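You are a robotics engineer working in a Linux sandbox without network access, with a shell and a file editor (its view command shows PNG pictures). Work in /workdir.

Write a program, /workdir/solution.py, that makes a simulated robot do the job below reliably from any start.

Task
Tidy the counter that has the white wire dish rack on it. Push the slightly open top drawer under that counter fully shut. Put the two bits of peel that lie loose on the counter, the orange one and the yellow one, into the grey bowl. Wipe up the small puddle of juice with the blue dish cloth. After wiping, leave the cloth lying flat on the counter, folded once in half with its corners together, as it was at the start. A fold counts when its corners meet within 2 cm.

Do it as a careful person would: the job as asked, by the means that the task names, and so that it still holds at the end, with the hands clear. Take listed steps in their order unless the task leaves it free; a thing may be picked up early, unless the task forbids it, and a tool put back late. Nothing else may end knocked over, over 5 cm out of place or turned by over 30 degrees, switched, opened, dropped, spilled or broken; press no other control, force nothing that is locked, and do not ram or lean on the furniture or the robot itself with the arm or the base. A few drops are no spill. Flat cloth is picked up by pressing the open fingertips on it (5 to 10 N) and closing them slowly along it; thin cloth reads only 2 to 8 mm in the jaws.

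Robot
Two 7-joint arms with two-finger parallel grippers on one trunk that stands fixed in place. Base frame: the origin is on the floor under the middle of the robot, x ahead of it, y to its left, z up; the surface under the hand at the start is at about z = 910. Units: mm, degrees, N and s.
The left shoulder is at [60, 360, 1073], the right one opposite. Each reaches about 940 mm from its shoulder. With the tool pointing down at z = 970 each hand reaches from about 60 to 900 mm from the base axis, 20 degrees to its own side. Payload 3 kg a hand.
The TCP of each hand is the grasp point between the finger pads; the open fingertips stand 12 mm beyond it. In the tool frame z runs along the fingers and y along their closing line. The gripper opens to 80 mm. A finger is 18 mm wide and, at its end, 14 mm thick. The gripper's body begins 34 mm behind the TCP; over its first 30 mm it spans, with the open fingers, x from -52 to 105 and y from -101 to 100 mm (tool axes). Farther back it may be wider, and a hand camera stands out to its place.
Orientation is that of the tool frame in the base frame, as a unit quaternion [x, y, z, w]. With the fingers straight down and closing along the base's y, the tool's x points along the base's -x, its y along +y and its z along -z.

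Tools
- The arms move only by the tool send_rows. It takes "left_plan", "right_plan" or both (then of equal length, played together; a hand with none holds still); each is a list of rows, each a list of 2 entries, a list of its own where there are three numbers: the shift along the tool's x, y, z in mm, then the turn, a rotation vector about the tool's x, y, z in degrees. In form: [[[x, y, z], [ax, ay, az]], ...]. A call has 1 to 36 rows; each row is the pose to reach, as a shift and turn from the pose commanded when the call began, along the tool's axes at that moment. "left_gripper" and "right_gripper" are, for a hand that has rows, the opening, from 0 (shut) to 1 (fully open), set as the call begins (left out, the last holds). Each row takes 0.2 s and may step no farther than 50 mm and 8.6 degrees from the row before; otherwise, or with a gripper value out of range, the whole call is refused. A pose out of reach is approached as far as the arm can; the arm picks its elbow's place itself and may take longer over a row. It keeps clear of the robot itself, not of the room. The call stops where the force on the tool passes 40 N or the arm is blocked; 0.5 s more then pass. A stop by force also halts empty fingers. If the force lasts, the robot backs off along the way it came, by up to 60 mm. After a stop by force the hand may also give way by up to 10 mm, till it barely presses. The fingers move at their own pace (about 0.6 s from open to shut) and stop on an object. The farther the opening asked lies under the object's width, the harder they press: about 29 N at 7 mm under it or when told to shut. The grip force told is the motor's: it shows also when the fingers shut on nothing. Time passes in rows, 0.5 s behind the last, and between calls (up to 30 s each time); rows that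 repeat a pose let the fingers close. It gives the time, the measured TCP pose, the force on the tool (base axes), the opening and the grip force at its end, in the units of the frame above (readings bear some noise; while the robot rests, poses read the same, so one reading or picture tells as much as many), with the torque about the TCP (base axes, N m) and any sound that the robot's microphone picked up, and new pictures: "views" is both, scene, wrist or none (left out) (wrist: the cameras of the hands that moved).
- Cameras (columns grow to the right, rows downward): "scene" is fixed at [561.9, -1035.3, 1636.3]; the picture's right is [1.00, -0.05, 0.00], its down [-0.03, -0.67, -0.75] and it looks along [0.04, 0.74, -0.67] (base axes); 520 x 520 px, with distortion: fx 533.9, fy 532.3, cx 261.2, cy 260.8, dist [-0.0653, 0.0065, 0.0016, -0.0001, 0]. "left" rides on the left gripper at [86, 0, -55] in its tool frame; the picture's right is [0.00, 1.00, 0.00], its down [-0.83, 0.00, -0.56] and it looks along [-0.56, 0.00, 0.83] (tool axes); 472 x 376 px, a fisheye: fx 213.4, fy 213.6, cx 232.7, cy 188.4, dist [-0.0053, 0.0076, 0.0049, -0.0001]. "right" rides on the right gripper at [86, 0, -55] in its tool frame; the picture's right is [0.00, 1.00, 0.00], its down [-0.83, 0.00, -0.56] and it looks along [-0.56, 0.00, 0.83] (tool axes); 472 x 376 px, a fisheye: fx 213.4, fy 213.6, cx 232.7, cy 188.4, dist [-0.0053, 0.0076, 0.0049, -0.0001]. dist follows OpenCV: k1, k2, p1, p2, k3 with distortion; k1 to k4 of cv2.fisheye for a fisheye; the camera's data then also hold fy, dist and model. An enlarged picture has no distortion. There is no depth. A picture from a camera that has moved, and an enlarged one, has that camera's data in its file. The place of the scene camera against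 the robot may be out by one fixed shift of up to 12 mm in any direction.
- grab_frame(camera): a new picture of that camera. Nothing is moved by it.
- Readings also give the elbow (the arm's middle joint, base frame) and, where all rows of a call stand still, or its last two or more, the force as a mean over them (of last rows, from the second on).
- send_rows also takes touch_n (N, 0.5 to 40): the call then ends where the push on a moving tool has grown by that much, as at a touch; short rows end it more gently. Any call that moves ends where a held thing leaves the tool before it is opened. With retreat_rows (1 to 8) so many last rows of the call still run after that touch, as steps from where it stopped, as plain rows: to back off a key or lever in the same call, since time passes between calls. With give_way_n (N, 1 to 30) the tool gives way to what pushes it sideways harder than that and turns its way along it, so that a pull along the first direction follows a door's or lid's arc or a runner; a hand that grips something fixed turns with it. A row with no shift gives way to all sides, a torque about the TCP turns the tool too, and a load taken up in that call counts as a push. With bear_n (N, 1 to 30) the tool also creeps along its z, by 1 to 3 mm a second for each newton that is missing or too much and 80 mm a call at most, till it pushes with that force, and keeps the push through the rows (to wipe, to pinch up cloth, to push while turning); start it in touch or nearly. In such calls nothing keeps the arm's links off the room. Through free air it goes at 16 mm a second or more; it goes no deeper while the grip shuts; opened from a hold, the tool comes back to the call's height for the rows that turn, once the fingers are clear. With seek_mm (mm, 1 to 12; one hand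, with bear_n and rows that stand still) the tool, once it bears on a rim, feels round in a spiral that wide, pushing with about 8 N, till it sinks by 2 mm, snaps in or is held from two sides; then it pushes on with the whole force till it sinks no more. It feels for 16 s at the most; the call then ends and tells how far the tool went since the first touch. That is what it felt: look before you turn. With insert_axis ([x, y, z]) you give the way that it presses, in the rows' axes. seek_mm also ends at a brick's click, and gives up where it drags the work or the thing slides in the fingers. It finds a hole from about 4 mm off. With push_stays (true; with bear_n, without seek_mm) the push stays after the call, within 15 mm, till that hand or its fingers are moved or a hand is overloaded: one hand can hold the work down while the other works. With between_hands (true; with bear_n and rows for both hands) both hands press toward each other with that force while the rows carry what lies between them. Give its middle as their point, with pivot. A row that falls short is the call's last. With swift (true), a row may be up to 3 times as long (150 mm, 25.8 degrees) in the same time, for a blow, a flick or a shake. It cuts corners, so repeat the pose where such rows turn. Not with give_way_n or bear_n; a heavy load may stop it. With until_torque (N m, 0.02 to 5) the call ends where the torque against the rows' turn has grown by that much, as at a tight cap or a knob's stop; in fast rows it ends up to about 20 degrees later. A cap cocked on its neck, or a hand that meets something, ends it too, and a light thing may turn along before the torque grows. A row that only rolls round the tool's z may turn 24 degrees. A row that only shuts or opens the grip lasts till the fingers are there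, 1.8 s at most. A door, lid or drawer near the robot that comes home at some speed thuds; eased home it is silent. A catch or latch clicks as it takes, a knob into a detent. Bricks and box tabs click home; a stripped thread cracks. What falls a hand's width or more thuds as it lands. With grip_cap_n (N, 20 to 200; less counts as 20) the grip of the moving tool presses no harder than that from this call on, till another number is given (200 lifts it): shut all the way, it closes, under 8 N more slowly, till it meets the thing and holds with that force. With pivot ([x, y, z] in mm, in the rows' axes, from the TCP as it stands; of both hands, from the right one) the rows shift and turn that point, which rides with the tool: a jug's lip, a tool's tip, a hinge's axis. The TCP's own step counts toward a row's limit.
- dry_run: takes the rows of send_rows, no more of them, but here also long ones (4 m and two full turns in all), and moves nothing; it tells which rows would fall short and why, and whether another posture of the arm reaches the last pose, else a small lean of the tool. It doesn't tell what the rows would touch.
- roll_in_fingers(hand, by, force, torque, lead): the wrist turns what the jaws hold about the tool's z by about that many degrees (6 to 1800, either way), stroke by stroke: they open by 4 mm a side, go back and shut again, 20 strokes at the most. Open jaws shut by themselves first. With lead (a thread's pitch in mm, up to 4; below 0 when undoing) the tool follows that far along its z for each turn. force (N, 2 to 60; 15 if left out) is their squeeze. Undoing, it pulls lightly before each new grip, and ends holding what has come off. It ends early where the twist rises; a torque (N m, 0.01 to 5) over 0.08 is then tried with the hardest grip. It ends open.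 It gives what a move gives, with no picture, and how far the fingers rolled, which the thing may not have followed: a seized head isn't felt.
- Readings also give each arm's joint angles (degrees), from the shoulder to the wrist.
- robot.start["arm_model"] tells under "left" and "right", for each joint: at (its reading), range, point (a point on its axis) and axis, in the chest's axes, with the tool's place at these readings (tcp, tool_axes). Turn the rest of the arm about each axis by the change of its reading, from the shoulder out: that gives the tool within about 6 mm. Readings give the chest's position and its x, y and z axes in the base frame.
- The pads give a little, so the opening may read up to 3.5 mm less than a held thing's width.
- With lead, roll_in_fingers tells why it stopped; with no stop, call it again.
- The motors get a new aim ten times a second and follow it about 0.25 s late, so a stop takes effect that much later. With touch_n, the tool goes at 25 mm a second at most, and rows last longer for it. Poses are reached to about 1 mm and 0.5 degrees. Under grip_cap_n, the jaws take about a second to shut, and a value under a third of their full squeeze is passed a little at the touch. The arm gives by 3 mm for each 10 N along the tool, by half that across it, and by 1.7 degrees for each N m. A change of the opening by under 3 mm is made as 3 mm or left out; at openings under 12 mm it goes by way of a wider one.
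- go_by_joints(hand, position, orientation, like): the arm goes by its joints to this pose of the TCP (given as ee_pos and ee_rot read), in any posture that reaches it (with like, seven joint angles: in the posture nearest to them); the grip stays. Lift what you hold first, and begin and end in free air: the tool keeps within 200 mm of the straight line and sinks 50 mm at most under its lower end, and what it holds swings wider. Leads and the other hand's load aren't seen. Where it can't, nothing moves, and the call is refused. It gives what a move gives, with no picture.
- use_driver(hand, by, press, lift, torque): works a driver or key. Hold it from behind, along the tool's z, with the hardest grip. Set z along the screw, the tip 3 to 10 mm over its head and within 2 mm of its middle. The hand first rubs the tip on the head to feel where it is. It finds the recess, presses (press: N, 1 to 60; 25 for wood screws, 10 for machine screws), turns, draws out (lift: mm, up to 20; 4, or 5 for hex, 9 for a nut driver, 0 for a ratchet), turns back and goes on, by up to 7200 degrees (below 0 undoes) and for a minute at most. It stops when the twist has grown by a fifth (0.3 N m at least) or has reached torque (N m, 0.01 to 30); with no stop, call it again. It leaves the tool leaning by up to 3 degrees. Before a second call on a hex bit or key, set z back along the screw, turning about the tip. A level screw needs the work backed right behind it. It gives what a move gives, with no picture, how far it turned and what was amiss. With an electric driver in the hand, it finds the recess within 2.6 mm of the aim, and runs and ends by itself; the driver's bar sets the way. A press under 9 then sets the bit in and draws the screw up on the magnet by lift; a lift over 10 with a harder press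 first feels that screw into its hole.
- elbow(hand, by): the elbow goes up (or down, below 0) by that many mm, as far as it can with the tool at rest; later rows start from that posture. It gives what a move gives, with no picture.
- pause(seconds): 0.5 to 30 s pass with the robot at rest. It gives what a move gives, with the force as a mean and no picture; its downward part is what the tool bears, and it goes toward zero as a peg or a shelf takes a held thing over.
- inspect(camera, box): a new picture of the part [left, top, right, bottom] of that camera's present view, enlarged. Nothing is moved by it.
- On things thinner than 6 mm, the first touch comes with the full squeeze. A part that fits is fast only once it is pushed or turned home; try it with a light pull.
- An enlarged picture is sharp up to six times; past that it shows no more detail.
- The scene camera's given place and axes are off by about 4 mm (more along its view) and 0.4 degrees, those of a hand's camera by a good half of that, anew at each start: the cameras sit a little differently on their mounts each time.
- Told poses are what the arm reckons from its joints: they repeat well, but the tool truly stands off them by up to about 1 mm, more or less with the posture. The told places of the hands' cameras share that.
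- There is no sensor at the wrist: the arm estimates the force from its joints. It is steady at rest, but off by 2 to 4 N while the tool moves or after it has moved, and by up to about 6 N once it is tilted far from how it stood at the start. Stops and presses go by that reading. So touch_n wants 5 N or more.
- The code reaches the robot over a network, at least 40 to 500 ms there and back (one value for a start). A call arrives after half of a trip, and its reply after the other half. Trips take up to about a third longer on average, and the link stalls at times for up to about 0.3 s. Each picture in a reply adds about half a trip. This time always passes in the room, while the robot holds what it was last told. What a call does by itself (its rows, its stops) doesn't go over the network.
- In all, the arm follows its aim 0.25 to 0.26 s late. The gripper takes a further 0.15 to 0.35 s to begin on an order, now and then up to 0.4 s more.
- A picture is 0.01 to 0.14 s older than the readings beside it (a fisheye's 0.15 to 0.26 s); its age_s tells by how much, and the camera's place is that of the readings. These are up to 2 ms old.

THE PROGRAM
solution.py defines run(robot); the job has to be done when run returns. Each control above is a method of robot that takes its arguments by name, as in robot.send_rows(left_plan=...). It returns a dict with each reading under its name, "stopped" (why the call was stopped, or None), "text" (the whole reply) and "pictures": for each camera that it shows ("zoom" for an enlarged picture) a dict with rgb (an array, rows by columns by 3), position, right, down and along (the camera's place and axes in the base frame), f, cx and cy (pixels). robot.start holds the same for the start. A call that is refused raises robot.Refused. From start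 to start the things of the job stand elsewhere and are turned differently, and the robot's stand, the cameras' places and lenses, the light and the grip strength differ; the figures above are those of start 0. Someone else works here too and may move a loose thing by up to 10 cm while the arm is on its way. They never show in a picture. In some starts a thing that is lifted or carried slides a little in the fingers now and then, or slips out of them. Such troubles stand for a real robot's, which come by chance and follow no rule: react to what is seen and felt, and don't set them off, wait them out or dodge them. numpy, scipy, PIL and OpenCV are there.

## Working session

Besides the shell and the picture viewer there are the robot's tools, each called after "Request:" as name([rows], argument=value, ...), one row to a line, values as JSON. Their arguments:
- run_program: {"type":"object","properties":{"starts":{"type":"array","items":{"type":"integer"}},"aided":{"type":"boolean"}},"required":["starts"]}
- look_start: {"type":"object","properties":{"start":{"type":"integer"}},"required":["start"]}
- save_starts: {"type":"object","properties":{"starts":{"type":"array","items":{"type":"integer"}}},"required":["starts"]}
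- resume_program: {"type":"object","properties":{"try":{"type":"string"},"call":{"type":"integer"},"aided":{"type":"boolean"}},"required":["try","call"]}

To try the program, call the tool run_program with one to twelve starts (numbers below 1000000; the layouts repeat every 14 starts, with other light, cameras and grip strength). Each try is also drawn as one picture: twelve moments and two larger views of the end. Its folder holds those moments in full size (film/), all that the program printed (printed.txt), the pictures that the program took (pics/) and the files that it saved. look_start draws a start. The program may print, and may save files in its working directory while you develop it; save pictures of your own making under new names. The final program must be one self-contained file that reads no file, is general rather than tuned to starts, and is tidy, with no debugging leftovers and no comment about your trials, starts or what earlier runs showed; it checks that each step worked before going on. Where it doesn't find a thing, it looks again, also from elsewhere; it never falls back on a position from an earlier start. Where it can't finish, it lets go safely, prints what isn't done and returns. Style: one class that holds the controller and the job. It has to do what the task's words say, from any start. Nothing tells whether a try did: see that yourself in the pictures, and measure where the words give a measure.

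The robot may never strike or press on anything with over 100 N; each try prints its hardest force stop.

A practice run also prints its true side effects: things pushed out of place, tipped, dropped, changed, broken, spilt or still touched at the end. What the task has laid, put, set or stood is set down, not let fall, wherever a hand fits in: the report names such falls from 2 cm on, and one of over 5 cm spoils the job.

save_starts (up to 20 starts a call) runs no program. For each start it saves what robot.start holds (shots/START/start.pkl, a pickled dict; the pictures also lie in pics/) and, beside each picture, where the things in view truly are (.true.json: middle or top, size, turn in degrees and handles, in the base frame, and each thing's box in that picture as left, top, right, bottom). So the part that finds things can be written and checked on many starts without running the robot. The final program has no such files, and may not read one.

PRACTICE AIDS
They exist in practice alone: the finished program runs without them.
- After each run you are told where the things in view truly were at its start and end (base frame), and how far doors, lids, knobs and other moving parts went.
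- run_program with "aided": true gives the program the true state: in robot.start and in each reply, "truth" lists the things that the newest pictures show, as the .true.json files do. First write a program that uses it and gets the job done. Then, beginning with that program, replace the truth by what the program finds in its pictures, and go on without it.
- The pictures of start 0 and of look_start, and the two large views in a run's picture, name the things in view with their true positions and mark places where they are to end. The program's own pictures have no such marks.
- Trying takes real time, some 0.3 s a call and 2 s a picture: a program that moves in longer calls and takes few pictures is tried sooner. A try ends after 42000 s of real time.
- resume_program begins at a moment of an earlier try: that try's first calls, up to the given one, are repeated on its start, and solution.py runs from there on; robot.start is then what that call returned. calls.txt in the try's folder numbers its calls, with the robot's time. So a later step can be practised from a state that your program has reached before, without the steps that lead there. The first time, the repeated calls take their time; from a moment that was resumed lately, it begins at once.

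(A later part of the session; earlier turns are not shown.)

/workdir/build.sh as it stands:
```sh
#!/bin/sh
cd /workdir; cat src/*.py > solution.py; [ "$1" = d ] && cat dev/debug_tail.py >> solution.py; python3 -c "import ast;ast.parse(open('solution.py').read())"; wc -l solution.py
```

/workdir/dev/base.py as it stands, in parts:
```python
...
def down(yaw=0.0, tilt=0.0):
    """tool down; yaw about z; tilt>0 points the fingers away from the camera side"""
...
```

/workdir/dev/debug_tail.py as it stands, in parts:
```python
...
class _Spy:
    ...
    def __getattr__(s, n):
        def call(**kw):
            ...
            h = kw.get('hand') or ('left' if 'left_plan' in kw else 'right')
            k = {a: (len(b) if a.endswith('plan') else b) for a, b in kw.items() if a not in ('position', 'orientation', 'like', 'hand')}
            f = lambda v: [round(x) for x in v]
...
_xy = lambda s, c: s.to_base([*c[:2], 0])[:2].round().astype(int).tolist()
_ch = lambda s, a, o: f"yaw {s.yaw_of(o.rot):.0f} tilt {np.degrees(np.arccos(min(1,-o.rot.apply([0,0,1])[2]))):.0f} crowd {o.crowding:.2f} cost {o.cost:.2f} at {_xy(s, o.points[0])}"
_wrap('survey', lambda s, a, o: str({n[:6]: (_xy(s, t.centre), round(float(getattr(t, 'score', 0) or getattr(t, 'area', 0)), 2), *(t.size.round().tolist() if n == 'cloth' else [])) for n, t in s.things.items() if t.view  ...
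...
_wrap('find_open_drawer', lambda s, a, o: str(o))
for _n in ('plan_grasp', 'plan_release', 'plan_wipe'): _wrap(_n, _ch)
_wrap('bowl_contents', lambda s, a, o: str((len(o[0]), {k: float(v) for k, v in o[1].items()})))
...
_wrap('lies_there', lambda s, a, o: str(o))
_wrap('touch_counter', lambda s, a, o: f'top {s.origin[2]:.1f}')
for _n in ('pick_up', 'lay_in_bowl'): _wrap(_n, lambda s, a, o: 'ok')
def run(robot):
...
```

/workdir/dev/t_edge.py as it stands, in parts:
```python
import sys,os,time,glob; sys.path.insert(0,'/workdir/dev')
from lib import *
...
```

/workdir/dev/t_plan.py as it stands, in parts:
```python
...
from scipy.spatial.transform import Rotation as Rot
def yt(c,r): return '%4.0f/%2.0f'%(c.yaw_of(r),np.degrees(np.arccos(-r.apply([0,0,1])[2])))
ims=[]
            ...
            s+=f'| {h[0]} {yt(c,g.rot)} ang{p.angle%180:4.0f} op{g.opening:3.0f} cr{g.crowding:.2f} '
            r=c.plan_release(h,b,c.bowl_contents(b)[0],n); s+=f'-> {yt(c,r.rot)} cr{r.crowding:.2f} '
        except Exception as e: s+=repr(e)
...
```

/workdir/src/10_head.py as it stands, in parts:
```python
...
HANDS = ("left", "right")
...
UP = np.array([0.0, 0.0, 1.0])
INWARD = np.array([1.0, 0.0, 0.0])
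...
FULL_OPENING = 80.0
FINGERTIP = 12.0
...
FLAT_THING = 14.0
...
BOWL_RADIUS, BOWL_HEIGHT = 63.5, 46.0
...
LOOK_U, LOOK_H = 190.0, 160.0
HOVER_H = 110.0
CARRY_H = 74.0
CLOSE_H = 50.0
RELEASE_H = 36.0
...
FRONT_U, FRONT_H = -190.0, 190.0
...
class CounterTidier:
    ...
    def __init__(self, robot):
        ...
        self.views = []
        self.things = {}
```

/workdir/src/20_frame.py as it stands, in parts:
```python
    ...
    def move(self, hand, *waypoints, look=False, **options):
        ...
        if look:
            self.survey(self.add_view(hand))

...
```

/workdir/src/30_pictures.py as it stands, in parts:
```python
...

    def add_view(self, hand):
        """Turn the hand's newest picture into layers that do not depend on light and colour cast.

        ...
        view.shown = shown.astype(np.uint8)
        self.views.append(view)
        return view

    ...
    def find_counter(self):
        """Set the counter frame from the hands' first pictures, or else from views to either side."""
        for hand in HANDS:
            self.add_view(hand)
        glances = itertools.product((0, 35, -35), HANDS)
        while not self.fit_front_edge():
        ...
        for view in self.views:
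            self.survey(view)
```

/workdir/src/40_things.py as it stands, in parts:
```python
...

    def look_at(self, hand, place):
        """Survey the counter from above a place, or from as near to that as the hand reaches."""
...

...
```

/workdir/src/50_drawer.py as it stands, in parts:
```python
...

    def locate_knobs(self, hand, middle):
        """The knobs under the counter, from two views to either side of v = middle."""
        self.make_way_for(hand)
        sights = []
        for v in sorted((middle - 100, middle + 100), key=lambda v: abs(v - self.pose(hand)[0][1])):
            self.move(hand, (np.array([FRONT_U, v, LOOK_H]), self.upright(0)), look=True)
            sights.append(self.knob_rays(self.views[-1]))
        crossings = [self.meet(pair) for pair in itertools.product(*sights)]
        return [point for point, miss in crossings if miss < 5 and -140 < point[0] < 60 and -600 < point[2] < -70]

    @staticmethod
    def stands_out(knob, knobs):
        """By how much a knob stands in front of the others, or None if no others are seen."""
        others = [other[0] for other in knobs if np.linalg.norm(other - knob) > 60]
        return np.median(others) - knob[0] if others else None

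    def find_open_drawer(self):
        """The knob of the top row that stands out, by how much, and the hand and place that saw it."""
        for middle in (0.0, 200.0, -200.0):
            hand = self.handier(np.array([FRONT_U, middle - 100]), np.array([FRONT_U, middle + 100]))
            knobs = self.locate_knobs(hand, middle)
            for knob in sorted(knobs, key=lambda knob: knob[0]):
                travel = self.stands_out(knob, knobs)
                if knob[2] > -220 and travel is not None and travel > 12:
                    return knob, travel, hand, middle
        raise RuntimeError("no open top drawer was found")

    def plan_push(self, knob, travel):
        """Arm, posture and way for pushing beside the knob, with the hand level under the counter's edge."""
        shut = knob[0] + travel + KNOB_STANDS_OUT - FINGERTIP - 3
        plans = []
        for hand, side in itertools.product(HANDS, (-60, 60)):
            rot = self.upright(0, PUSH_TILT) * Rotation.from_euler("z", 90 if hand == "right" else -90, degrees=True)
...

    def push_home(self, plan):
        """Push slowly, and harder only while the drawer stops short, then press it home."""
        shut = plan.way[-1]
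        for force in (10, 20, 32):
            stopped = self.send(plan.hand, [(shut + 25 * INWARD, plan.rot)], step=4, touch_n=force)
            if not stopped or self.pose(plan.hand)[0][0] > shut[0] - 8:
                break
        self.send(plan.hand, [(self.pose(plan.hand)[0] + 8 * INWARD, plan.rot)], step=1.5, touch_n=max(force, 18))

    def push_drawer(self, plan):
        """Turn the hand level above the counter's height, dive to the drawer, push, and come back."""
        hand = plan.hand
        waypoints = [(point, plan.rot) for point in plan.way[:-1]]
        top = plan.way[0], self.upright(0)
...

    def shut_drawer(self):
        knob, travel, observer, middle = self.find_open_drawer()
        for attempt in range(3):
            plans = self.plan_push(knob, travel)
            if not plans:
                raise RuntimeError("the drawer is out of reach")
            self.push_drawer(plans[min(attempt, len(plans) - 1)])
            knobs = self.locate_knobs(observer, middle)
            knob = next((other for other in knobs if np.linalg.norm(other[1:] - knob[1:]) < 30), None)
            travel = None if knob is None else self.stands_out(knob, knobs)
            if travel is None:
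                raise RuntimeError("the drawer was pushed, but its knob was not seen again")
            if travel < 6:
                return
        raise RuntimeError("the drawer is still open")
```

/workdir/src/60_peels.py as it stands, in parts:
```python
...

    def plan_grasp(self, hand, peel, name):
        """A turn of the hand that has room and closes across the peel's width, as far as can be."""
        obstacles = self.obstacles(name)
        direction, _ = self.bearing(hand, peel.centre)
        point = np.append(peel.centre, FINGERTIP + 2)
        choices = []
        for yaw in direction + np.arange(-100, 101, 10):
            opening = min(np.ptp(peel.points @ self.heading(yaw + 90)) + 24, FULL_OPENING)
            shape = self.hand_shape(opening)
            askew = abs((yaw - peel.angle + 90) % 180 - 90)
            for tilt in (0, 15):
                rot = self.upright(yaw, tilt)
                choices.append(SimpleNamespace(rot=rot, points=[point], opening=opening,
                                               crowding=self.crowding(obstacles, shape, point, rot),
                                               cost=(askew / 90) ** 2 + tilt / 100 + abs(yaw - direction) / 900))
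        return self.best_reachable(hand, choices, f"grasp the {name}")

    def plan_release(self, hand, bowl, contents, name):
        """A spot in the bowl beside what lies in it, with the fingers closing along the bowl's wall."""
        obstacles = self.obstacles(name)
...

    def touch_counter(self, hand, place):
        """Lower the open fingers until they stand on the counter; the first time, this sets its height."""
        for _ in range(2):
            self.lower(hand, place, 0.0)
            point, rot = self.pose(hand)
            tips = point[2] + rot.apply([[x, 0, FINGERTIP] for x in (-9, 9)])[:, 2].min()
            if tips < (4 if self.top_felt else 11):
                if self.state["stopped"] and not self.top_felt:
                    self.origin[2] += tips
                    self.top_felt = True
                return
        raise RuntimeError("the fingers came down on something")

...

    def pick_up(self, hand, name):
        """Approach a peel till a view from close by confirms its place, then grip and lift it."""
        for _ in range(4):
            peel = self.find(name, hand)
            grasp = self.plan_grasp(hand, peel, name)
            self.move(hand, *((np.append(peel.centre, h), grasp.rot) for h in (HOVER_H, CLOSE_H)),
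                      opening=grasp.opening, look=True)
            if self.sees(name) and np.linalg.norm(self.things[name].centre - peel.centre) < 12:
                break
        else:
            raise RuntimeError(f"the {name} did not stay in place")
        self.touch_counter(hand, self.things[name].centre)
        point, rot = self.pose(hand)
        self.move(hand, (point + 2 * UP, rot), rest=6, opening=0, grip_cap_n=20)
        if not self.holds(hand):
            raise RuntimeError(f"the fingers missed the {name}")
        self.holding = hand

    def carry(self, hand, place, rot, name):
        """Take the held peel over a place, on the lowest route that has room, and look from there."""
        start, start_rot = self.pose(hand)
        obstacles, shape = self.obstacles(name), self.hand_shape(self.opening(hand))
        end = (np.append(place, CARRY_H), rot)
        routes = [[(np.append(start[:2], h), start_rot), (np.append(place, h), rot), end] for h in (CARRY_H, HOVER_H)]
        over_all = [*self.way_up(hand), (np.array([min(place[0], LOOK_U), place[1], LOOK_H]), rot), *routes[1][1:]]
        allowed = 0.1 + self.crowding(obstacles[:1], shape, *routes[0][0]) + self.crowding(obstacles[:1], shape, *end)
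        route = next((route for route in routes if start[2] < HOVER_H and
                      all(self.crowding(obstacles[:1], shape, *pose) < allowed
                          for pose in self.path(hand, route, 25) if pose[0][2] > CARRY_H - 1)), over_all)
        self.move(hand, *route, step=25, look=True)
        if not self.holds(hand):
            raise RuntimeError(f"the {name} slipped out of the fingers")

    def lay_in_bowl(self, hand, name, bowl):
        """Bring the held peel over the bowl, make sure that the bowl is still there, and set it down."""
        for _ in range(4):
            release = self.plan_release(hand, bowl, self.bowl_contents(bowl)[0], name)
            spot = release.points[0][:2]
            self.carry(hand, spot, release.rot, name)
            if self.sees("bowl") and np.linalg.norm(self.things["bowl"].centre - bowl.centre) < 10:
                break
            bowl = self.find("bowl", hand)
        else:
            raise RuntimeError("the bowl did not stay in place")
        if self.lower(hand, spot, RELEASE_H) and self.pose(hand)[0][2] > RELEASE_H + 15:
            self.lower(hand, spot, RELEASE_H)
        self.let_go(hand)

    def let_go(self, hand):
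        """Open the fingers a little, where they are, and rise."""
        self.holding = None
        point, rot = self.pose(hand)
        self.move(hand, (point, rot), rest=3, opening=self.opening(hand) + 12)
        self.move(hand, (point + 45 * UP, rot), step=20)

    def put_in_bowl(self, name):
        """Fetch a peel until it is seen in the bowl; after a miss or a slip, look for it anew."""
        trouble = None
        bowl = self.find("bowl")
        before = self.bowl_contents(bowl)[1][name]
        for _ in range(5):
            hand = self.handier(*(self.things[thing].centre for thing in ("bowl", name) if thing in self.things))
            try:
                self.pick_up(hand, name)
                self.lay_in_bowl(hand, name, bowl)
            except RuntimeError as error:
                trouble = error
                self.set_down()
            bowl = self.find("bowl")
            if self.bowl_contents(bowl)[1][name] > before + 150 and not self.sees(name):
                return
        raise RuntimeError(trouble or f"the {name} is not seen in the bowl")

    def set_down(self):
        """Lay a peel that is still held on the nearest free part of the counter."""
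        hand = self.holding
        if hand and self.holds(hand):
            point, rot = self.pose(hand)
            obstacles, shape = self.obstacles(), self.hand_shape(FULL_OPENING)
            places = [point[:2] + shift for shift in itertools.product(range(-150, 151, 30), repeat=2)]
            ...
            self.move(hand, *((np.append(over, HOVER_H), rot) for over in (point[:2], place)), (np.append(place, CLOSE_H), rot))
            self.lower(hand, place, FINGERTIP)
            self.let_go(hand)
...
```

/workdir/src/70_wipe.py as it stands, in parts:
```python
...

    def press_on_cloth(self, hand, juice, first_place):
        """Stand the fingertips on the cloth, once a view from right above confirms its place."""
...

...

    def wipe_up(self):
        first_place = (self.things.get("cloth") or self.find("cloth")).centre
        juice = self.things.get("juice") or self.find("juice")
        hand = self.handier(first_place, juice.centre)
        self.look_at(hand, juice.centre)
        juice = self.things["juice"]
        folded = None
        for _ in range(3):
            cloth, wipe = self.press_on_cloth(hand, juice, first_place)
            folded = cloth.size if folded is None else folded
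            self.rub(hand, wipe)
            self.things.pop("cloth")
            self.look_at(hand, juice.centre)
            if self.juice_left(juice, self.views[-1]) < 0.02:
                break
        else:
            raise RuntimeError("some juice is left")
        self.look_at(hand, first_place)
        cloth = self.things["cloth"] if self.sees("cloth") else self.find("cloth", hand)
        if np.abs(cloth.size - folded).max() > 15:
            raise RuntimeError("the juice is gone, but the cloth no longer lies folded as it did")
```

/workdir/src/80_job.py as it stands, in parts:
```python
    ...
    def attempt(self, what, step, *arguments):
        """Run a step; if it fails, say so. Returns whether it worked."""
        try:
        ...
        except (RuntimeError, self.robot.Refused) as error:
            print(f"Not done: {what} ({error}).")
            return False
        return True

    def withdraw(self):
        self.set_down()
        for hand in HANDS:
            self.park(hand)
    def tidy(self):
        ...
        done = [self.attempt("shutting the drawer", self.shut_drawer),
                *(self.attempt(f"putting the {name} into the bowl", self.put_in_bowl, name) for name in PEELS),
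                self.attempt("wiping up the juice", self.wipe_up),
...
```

```bash
cd /workdir && cat > dev/ed.py <<'E'
def sub(f,a,b):
    f='/workdir/src/'+f; s=open(f).read(); assert s.count(a)==1,(f,a,s.count(a)); open(f,'w').write(s.replace(a,b))
def method(f,name,text):
    """replace a whole method"""
    import re
    f='/workdir/src/'+f; s=open(f).read()
    m=re.search(r'(    @staticmethod\n)?    def '+name+r'\(.*?(?=\n\n    (?:def |@|# --)|\n\n\ndef |\n?\Z)',s,re.S); assert m,name
    open(f,'w').write(s[:m.start()]+text.strip('\n')+s[m.end():])
E
python3 - <<'E'
import sys; sys.path.insert(0,'/workdir/dev')
from ed import *
sub('30_pictures.py','    def add_view(self, hand):','    def read_view(self, hand):')
sub('30_pictures.py','        self.views.append(view)\n','')
sub('30_pictures.py','''        for hand in HANDS:
            self.add_view(hand)
''','''        self.views = [self.read_view(hand) for hand in HANDS]
''')
sub('30_pictures.py','            self.add_view(hand)\n','            self.views.append(self.read_view(hand))\n')
sub('30_pictures.py','''            self.survey(view)
''','''            self.survey(view)
        self.cloth_at_first = self.things.get("cloth")
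''')
sub('10_head.py','        self.things = {}\n','        self.things = {}\n        self.cloth_at_first = None\n')
sub('20_frame.py','            self.survey(self.add_view(hand))','            self.views.append(self.read_view(hand))\n            self.survey(self.views[-1])')
method('20_frame.py','lower','''
    def lower(self, hand, place, lowest, expected):
        """Lower the hand over a place till it touches something. Returns whether it got below the expected height.

        The force reading drifts, so after a stop above that height the hand feels again.
        """
        for _ in range(3):
            point, rot = self.pose(hand)
            self.send(hand, [(np.append(place, h), rot) for h in (point[2] - 3, lowest)], step=3.5, touch_n=5.5)
            height = self.pose(hand)[0][2]
            if height < expected or height > point[2] - 2:
                break
        return height < expected
''')
method('50_drawer.py','locate_knobs','''
    def locate_knobs(self, hand, middle):
        """The knobs under the counter, from two views to either side of v = middle."""
        self.make_way_for(hand)
        sights = []
        for place in sorted(self.viewpoints(middle), key=lambda place: abs(place[1] - self.pose(hand)[0][1])):
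            self.move(hand, (place, self.upright(0)), rest=1, views="wrist")
            sights.append(self.knob_rays(self.read_view(hand)))
        crossings = [self.meet(pair) for pair in itertools.product(*sights)]
        return [point for point, miss in crossings if miss < 5 and -140 < point[0] < 60 and -600 < point[2] < -70]
''')
sub('50_drawer.py','    def locate_knobs(self','''    @staticmethod
    def viewpoints(middle):
        return [np.array([FRONT_U, middle + side, LOOK_H]) for side in (-100, 100)]

    def locate_knobs(self''')
method('50_drawer.py','stands_out','''
    @staticmethod
    def stands_out(knob, knobs):
        """By how much a knob stands in front of the others in its row and column, or None if none are seen."""
        others = [other[0] for other in knobs if np.abs(other - knob)[1:].min() < 20 < np.abs(other - knob)[1:].max() - 60]
        return np.median(others) - knob[0] if others else None
''')
method('50_drawer.py','find_open_drawer','''
    def find_open_drawer(self):
        """The knob of the top row that stands out, and by how much."""
        for middle in (0.0, 200.0, -200.0, 350.0, -350.0):
            places = self.viewpoints(middle)
            if min(self.bearing(hand, place)[1] for hand in HANDS for place in places) < 280:
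                continue
            knobs = self.locate_knobs(self.handier(*places), middle)
            for knob in sorted(knobs, key=lambda knob: knob[0]):
                travel = self.stands_out(knob, knobs)
                if knob[2] > -220 and travel is not None and travel > 12:
                    return knob, travel
        raise RuntimeError("no open top drawer was found")
''')
method('50_drawer.py','push_home','''
    def push_home(self, plan):
        """Ease the drawer home, pushing harder only while it stops short, and end with a firm press."""
        hand, shut = plan.hand, plan.way[-1]
        for force in (12, 22, 34):
            far = self.pose(hand)[0][0] < shut[0] - 10
            if far and self.send(hand, [(shut - 8 * INWARD, plan.rot)], step=4, touch_n=force):
                continue
            self.send(hand, [(shut + 9 * INWARD, plan.rot)], step=0.5, touch_n=force)
            if self.pose(hand)[0][0] > shut[0] - 6:
                break
        self.send(hand, [(self.pose(hand)[0] + 12 * INWARD, plan.rot)], step=1.5, touch_n=max(force, 18))
''')
method('50_drawer.py','shut_drawer','''
    def shut_drawer(self):
        """Push until the drawer's knob is seen flush with its neighbours."""
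        knob, travel = self.find_open_drawer()
        for attempt in range(3):
            plans = self.plan_push(knob, travel)
            if not plans:
                raise RuntimeError("the drawer is out of reach")
            plan = plans[attempt % len(plans)]
            self.push_drawer(plan)
            knobs = self.locate_knobs(plan.hand, plan.way[0][1])
            knob = next((other for other in knobs if np.linalg.norm(other[1:] - knob[1:]) < 30), None)
            travel = None if knob is None else self.stands_out(knob, knobs)
            if travel is None:
                raise RuntimeError("the drawer was pushed, but its knob was not seen again")
            if travel < 7:
                return
        raise RuntimeError("the drawer is still open")
''')
method('60_peels.py','plan_grasp','''
    def plan_grasp(self, hand, peel, name):
        """A turn of the hand that has room. A grip from end to end holds best, a slanting one worst."""
        obstacles = self.obstacles(name)
        direction, _ = self.bearing(hand, peel.centre)
        point = np.append(peel.centre, FINGERTIP + 1)
        choices = []
        for yaw in direction + np.arange(-100, 101, 8):
            opening = min(np.ptp(peel.points @ self.heading(yaw + 90)) + 24, FULL_OPENING)
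            shape = self.hand_shape(opening)
            from_ends = abs((yaw - peel.angle) % 180 - 90)
            unsafe = np.interp(from_ends, (0, 20, 45, 70, 90), (0, 0.15, 1.1, 0.55, 0.45))
            for tilt in (0, 15, -15):
                rot = self.upright(yaw, tilt)
                choices.append(SimpleNamespace(rot=rot, points=[point], opening=opening,
                                               crowding=self.crowding(obstacles, shape, point, rot),
                                               cost=unsafe + abs(tilt) / 100 + abs(yaw - direction) / 1500))
        return self.best_reachable(hand, choices, f"grasp the {name}")
''')
method('60_peels.py','plan_release','''
    def plan_release(self, hand, bowl, name):
        """A spot in the bowl beside what lies in it, with the fingers closing along the bowl's wall."""
        obstacles, shape = self.obstacles(name), self.hand_shape()
        contents, _ = self.bowl_contents(bowl)
        direction, _ = self.bearing(hand, bowl.centre)
        present = self.yaw_of(self.pose(hand)[1])
        off_middle = np.interp(self.opening(hand), (28, 41), (20, 15))
        choices = []
        for yaw, side, tilt in itertools.product(direction + np.arange(-100, 101, 10), (-1, 1), (0, 15)):
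            outward = side * self.heading(yaw)
            point, rot = np.append(bowl.centre + off_middle * outward, RELEASE_H), self.upright(yaw, tilt)
            covered = np.count_nonzero(np.linalg.norm(contents - 24 * outward, axis=1) < 22) / 600
            if abs(yaw - present) < 160:
                choices.append(SimpleNamespace(rot=rot, points=[point],
                                               crowding=self.crowding(obstacles, shape, point, rot),
                                               cost=covered + tilt / 150 + abs(yaw - present) / 900))
        return self.best_reachable(hand, choices, "get into the bowl")
''')
method('60_peels.py','touch_counter','''
    def touch_counter(self, hand, place):
        """Lower the open fingers until they stand on the counter, and take its height from that."""
        _, rot = self.pose(hand)
        below_tcp = -rot.apply([[x, 0, FINGERTIP] for x in (-9, 9)])[:, 2].min()
        if not self.lower(hand, place, 0.0, below_tcp + (3 if self.top_felt else 10)):
            raise RuntimeError("the fingers came down on something")
        if self.state["stopped"]:
            self.origin[2] += self.pose(hand)[0][2] - below_tcp
            self.top_felt = True
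            self.survey(self.views[-1])
''')
method('60_peels.py','pick_up','''
    def pick_up(self, hand, name):
        """Approach a peel till a second view confirms its place, then grip it at the counter's level."""
        peel = None
        for _ in range(4):
            earlier, peel = peel, self.find(name, hand)
            grasp = self.plan_grasp(hand, peel, name)
            self.move(hand, *((np.append(peel.centre, h), grasp.rot) for h in (HOVER_H, CLOSE_H)),
                      opening=grasp.opening, look=True)
            if self.agree(peel, self.things[name] if self.sees(name) else earlier):
                break
        else:
            raise RuntimeError(f"the {name} did not stay in place")
        self.touch_counter(hand, self.things[name].centre)
        point = np.append(self.things[name].centre, self.pose(hand)[0][2])
        self.send(hand, [(point, grasp.rot)], rest=6, opening=0, grip_cap_n=20)
        if not self.holds(hand):
            raise RuntimeError(f"the fingers missed the {name}")
        self.holding = hand
''')
sub('40_things.py','    def look_at(self','''    @staticmethod
    def agree(sighting, other):
        """Whether a second sighting of a thing shows it in the same place."""
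        return other is not None and np.linalg.norm(sighting.centre - other.centre) < 15

    def look_at(self''')
method('60_peels.py','carry','''
    def carry(self, hand, place, rot, name):
        """Take the held peel over a place, on the lowest route that has room, and look from there."""
        tall, shape = self.obstacles(name)[:1], self.hand_shape(self.opening(hand))
        start, start_rot = self.pose(hand)
        end = (np.append(place, CARRY_H), rot)
        routes = [[(np.append(start[:2], h), start_rot), (np.append(place, h), rot), end] for h in (CARRY_H, HOVER_H)]
        over_all = [*self.way_up(hand), (np.array([min(place[0], LOOK_U), place[1], LOOK_H]), rot), *routes[1][1:]]
        allowed = 0.1 + max(self.crowding(tall, shape, start, start_rot), self.crowding(tall, shape, *end))
        route = next((route for route in routes
                      if all(self.crowding(tall, shape, *pose) < allowed for pose in self.path(hand, route, 25))), over_all)
        self.move(hand, *route, step=22, look=True)
''')
method('60_peels.py','lay_in_bowl','''
    def lay_in_bowl(self, hand, name, bowl):
        """Bring the held peel over the bowl, make sure that the bowl is still there, and set it down."""
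        earlier = None
        for _ in range(4):
            release = self.plan_release(hand, bowl, name)
            spot = release.points[0][:2]
            self.carry(hand, spot, release.rot, name)
            second = self.things["bowl"] if self.sees("bowl") else earlier
            if self.agree(bowl, second):
                spot = spot + (second.centre - bowl.centre) / 2
                if self.lower(hand, spot, RELEASE_H, BOWL_HEIGHT + FINGERTIP - 8):
                    self.let_go(hand)
                    return
            earlier, bowl = bowl, self.find("bowl", hand)
        raise RuntimeError(f"the {name} could not be lowered into the bowl")
''')
method('60_peels.py','let_go','''
    def let_go(self, hand):
        """Open the fingers a little, where they are, and rise."""
        point, rot = self.pose(hand)
        if self.holds(hand):
            self.send(hand, [(point, rot)], rest=3, opening=self.opening(hand) + 9)
        self.holding = None
        self.move(hand, (point + 45 * UP, rot), step=20)
''')
method('60_peels.py','put_in_bowl','''
    def put_in_bowl(self, name):
        """Fetch a peel until it is seen in the bowl; after a miss or a slip, look for it anew."""
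        trouble = f"the {name} is not seen in the bowl"
        bowl = self.things["bowl"] if self.sees("bowl") and self.over("bowl") else self.find("bowl")
        before = self.bowl_contents(bowl)[1][name]
        for _ in range(6):
            try:
                hand = self.holding
                if not hand:
                    hand = self.handier(bowl.centre, self.things.get(name, bowl).centre)
                    self.pick_up(hand, name)
                self.lay_in_bowl(hand, name, bowl)
            except RuntimeError as error:
                trouble = error
            if self.holding and not self.holds(self.holding):
                self.holding = None
            if not self.holding:
                bowl = self.find("bowl")
                if self.bowl_contents(bowl)[1][name] > before + 150 and not self.sees(name):
                    self.things.pop(name, None)
                    return
        raise RuntimeError(trouble)
''')
sub('60_peels.py','''self.things["bowl"] if self.sees("bowl") and self.over("bowl") else self.find("bowl")''','self.find("bowl")')
sub('60_peels.py','self.lower(hand, place, FINGERTIP)','self.lower(hand, place, FINGERTIP, 2 * FINGERTIP)')
method('70_wipe.py','press_on_cloth','''
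    def press_on_cloth(self, hand, juice):
        """Stand the fingertips on the cloth, once a second view confirms its place."""
        cloth = None
        for _ in range(4):
            earlier, cloth = cloth, self.find("cloth", hand)
            wipe = self.plan_wipe(hand, cloth, juice, self.home_of(cloth))
            place = wipe.points[0][:2]
            self.move(hand, *((np.append(place, h), wipe.rot) for h in (HOVER_H, CLOSE_H)), opening=wipe.opening, look=True)
            if self.lies_there(cloth, self.views[-1]) or self.agree(cloth, earlier):
                if self.lower(hand, place, FINGERTIP, FINGERTIP + FLAT_THING + 6):
                    return cloth, wipe
        raise RuntimeError("the fingers could not be set on the cloth")
''')
sub('70_wipe.py','    def press_on_cloth(','''    def home_of(self, cloth):
        """Where the cloth is to end: where it lies, or, if it has been moved, where it lay at first."""
        self.cloth_at_first = self.cloth_at_first or cloth
        moved = np.linalg.norm(cloth.centre - self.cloth_at_first.centre) > 25
        u, v = self.cloth_at_first.centre if moved else cloth.centre
        return np.array([max(u, cloth.centre[0] - cloth.points[:, 0].min() + 8), v])

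    def press_on_cloth(''')
method('70_wipe.py','wipe_up','''
    def wipe_up(self):
        """Wipe until no juice is seen, then check that the cloth lies on the counter as it was folded."""
        juice = self.things.get("juice") or self.find("juice")
        hand = self.handier(self.things.get("cloth", juice).centre, juice.centre)
        self.look_at(hand, juice.centre)
        juice, folded_size = self.things["juice"], None
        for _ in range(3):
            cloth, wipe = self.press_on_cloth(hand, juice)
            folded_size = cloth.size if folded_size is None else folded_size
            self.rub(hand, wipe)
            cloth.centre = self.home_of(cloth)
            self.things["cloth"] = cloth
            self.look_at(hand, juice.centre)
            if self.juice_left(juice, self.views[-1]) < 0.025:
                break
        else:
            raise RuntimeError("some juice is left")
        cloth = self.find("cloth", hand)
        if np.abs(cloth.size - folded_size).max() > 15 or cloth.points[:, 0].min() < -10:
            raise RuntimeError("the juice is gone, but the cloth no longer lies as it did")
''')
sub('70_wipe.py','''            cloth.centre = self.home_of(cloth)
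            self.things["cloth"] = cloth
''','''            self.things["cloth"].centre = self.home_of(cloth)
''')
sub('80_job.py','''            print(f"Not done: {what} ({error}).")
            return False
        return True
''','''            print(f"Not done: {what} ({error}).")
            if self.holding and step != self.set_down:
                self.attempt("setting the peel down", self.set_down)
            return False
        return True
''')
sub('80_job.py','''        self.set_down()
        for hand''','''        for hand''')
sub('80_job.py','"""Run a step; if it fails, say so. Returns whether it worked."""','"""Run a step; if it fails, say so and let go safely. Returns whether it worked."""')
E
sed -i 's/for h in(.left.,.right.): c.add_view(h)/c.views=[c.read_view(h) for h in ("left","right")]/' dev/t_edge.py
sed -i 's/c.plan_release(h,b,c.bowl_contents(b)\[0\],n)/c.plan_release(h,b,n)/; s/np.arccos(-r.apply(\[0,0,1\])\[2\])/np.arcsin(r.apply([-1,0,0])[2])/' dev/t_plan.py
sed -i "s/np.arccos(min(1,-o.rot.apply(\[0,0,1\])\[2\]))/np.arcsin(o.rot.apply([-1,0,0])[2])/; s/k = {a: (len(b) if a.endswith('plan') else b)/k = {a[:7]: (len(b) if a.endswith('plan') else round(float(b), 2) if isinstance(b, float) else b)/" dev/debug_tail.py
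cd dev; python3 t_plan.py; cd ..; ./build.sh d
```

```text
 0 | r  -77/ 0 ang   9 op 65 cr0.00 ->  -19/ 0 cr0.00 | r   83/ 0 ang 172 op 63 cr0.00 ->  -19/ 0 cr0.00 | wipe l   -1/ 0 cr0.00 cost0.00 0.1s
 1 | r  -45/ 0 ang  43 op 62 cr0.00 ->   -1/ 0 cr0.00 | r  -62/ 0 ang  30 op 61 cr0.00 ->   -1/ 0 cr0.00 | wipe l   -1/ 0 cr0.00 cost0.00 0.1s
 2 | r  -22/ 0 ang  69 op 63 cr0.00 ->    3/ 0 cr0.00 | r  113/ 0 ang 118 op 53 cr0.00 ->    3/ 0 cr0.00 | wipe r   -2/ 0 cr0.00 cost0.00 0.1s
 3 | r  -16/15 ang  75 op 62 cr0.03 ->    1/ 0 cr0.00 | r  -53/ 0 ang  38 op 64 cr0.00 ->    1/ 0 cr0.00 | wipe r   -2/ 0 cr0.00 cost0.00 0.1s
 4 | r  -27/ 0 ang  62 op 65 cr0.03 ->   -7/15 cr0.19 | r   66/ 0 ang 157 op 63 cr0.02 ->   -7/15 cr0.19 | wipe l   -1/ 0 cr0.00 cost0.00 0.5s
 5 | r   87/ 0 ang 174 op 60 cr0.00 ->   -7/ 0 cr0.00 | r  -35/ 0 ang  54 op 63 cr0.00 ->   -7/ 0 cr0.00 | wipe l   -1/ 0 cr0.00 cost0.00 0.1s
62 | r   36/ 0 ang 126 op 62 cr0.00 RuntimeError('the right hand has no room or reach to get into the bowl')| r   77/-15 ang 115 op 54 cr0.38 RuntimeError('the right hand has no room or reach to get into the bowl')| wipe r   -2/ 0 cr0.00 cost0.00 0.1s
 7 | r -102/ 0 ang 154 op 68 cr0.00 ->  -63/ 0 cr0.01 | r  -41/15 ang  42 op 63 cr0.02 ->  -63/ 0 cr0.01 | wipe r   -2/15 cr0.00 cost0.10 0.1s
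 8 | r   52/ 0 ang 142 op 62 cr0.01 ->    1/ 0 cr0.00 | r   31/15 ang 125 op 62 cr0.00 ->    1/ 0 cr0.00 | wipe l   -1/ 0 cr0.00 cost0.00 0.1s
 9 | r   13/ 0 ang 107 op 64 cr0.00 ->   12/ 0 cr0.00 | r   -9/ 0 ang  82 op 63 cr0.00 ->   12/ 0 cr0.00 | wipe l   -2/ 0 cr0.00 cost0.00 0.1s
10 | r   25/ 0 ang 116 op 62 cr0.00 ->  -44/ 0 cr0.00 | r  -78/ 0 ang 107 op 55 cr0.00 ->  -44/ 0 cr0.00 | wipe l   -2/ 0 cr0.00 cost0.00 0.2s
11 | r   28/15 ang 109 op 62 cr0.19 ->   42/ 0 cr0.00 | r   96/ 0 ang   4 op 60 cr0.00 ->   42/ 0 cr0.00 | wipe l   -1/ 0 cr0.00 cost0.00 0.1s
12 | r   25/15 ang 116 op 62 cr0.02 ->  -45/ 0 cr0.00 | r   45/ 0 ang 135 op 62 cr0.00 ->  -45/ 0 cr0.00 | wipe l   -1/ 0 cr0.00 cost0.00 0.1s
13 | r   37/15 ang  34 op 50 cr0.00 ->    1/ 0 cr0.00 | r   29/ 0 ang 116 op 62 cr0.00 ->    1/ 0 cr0.00 | wipe r   -2/ 0 cr0.00 cost0.00 0.1s
1051 solution.py
```

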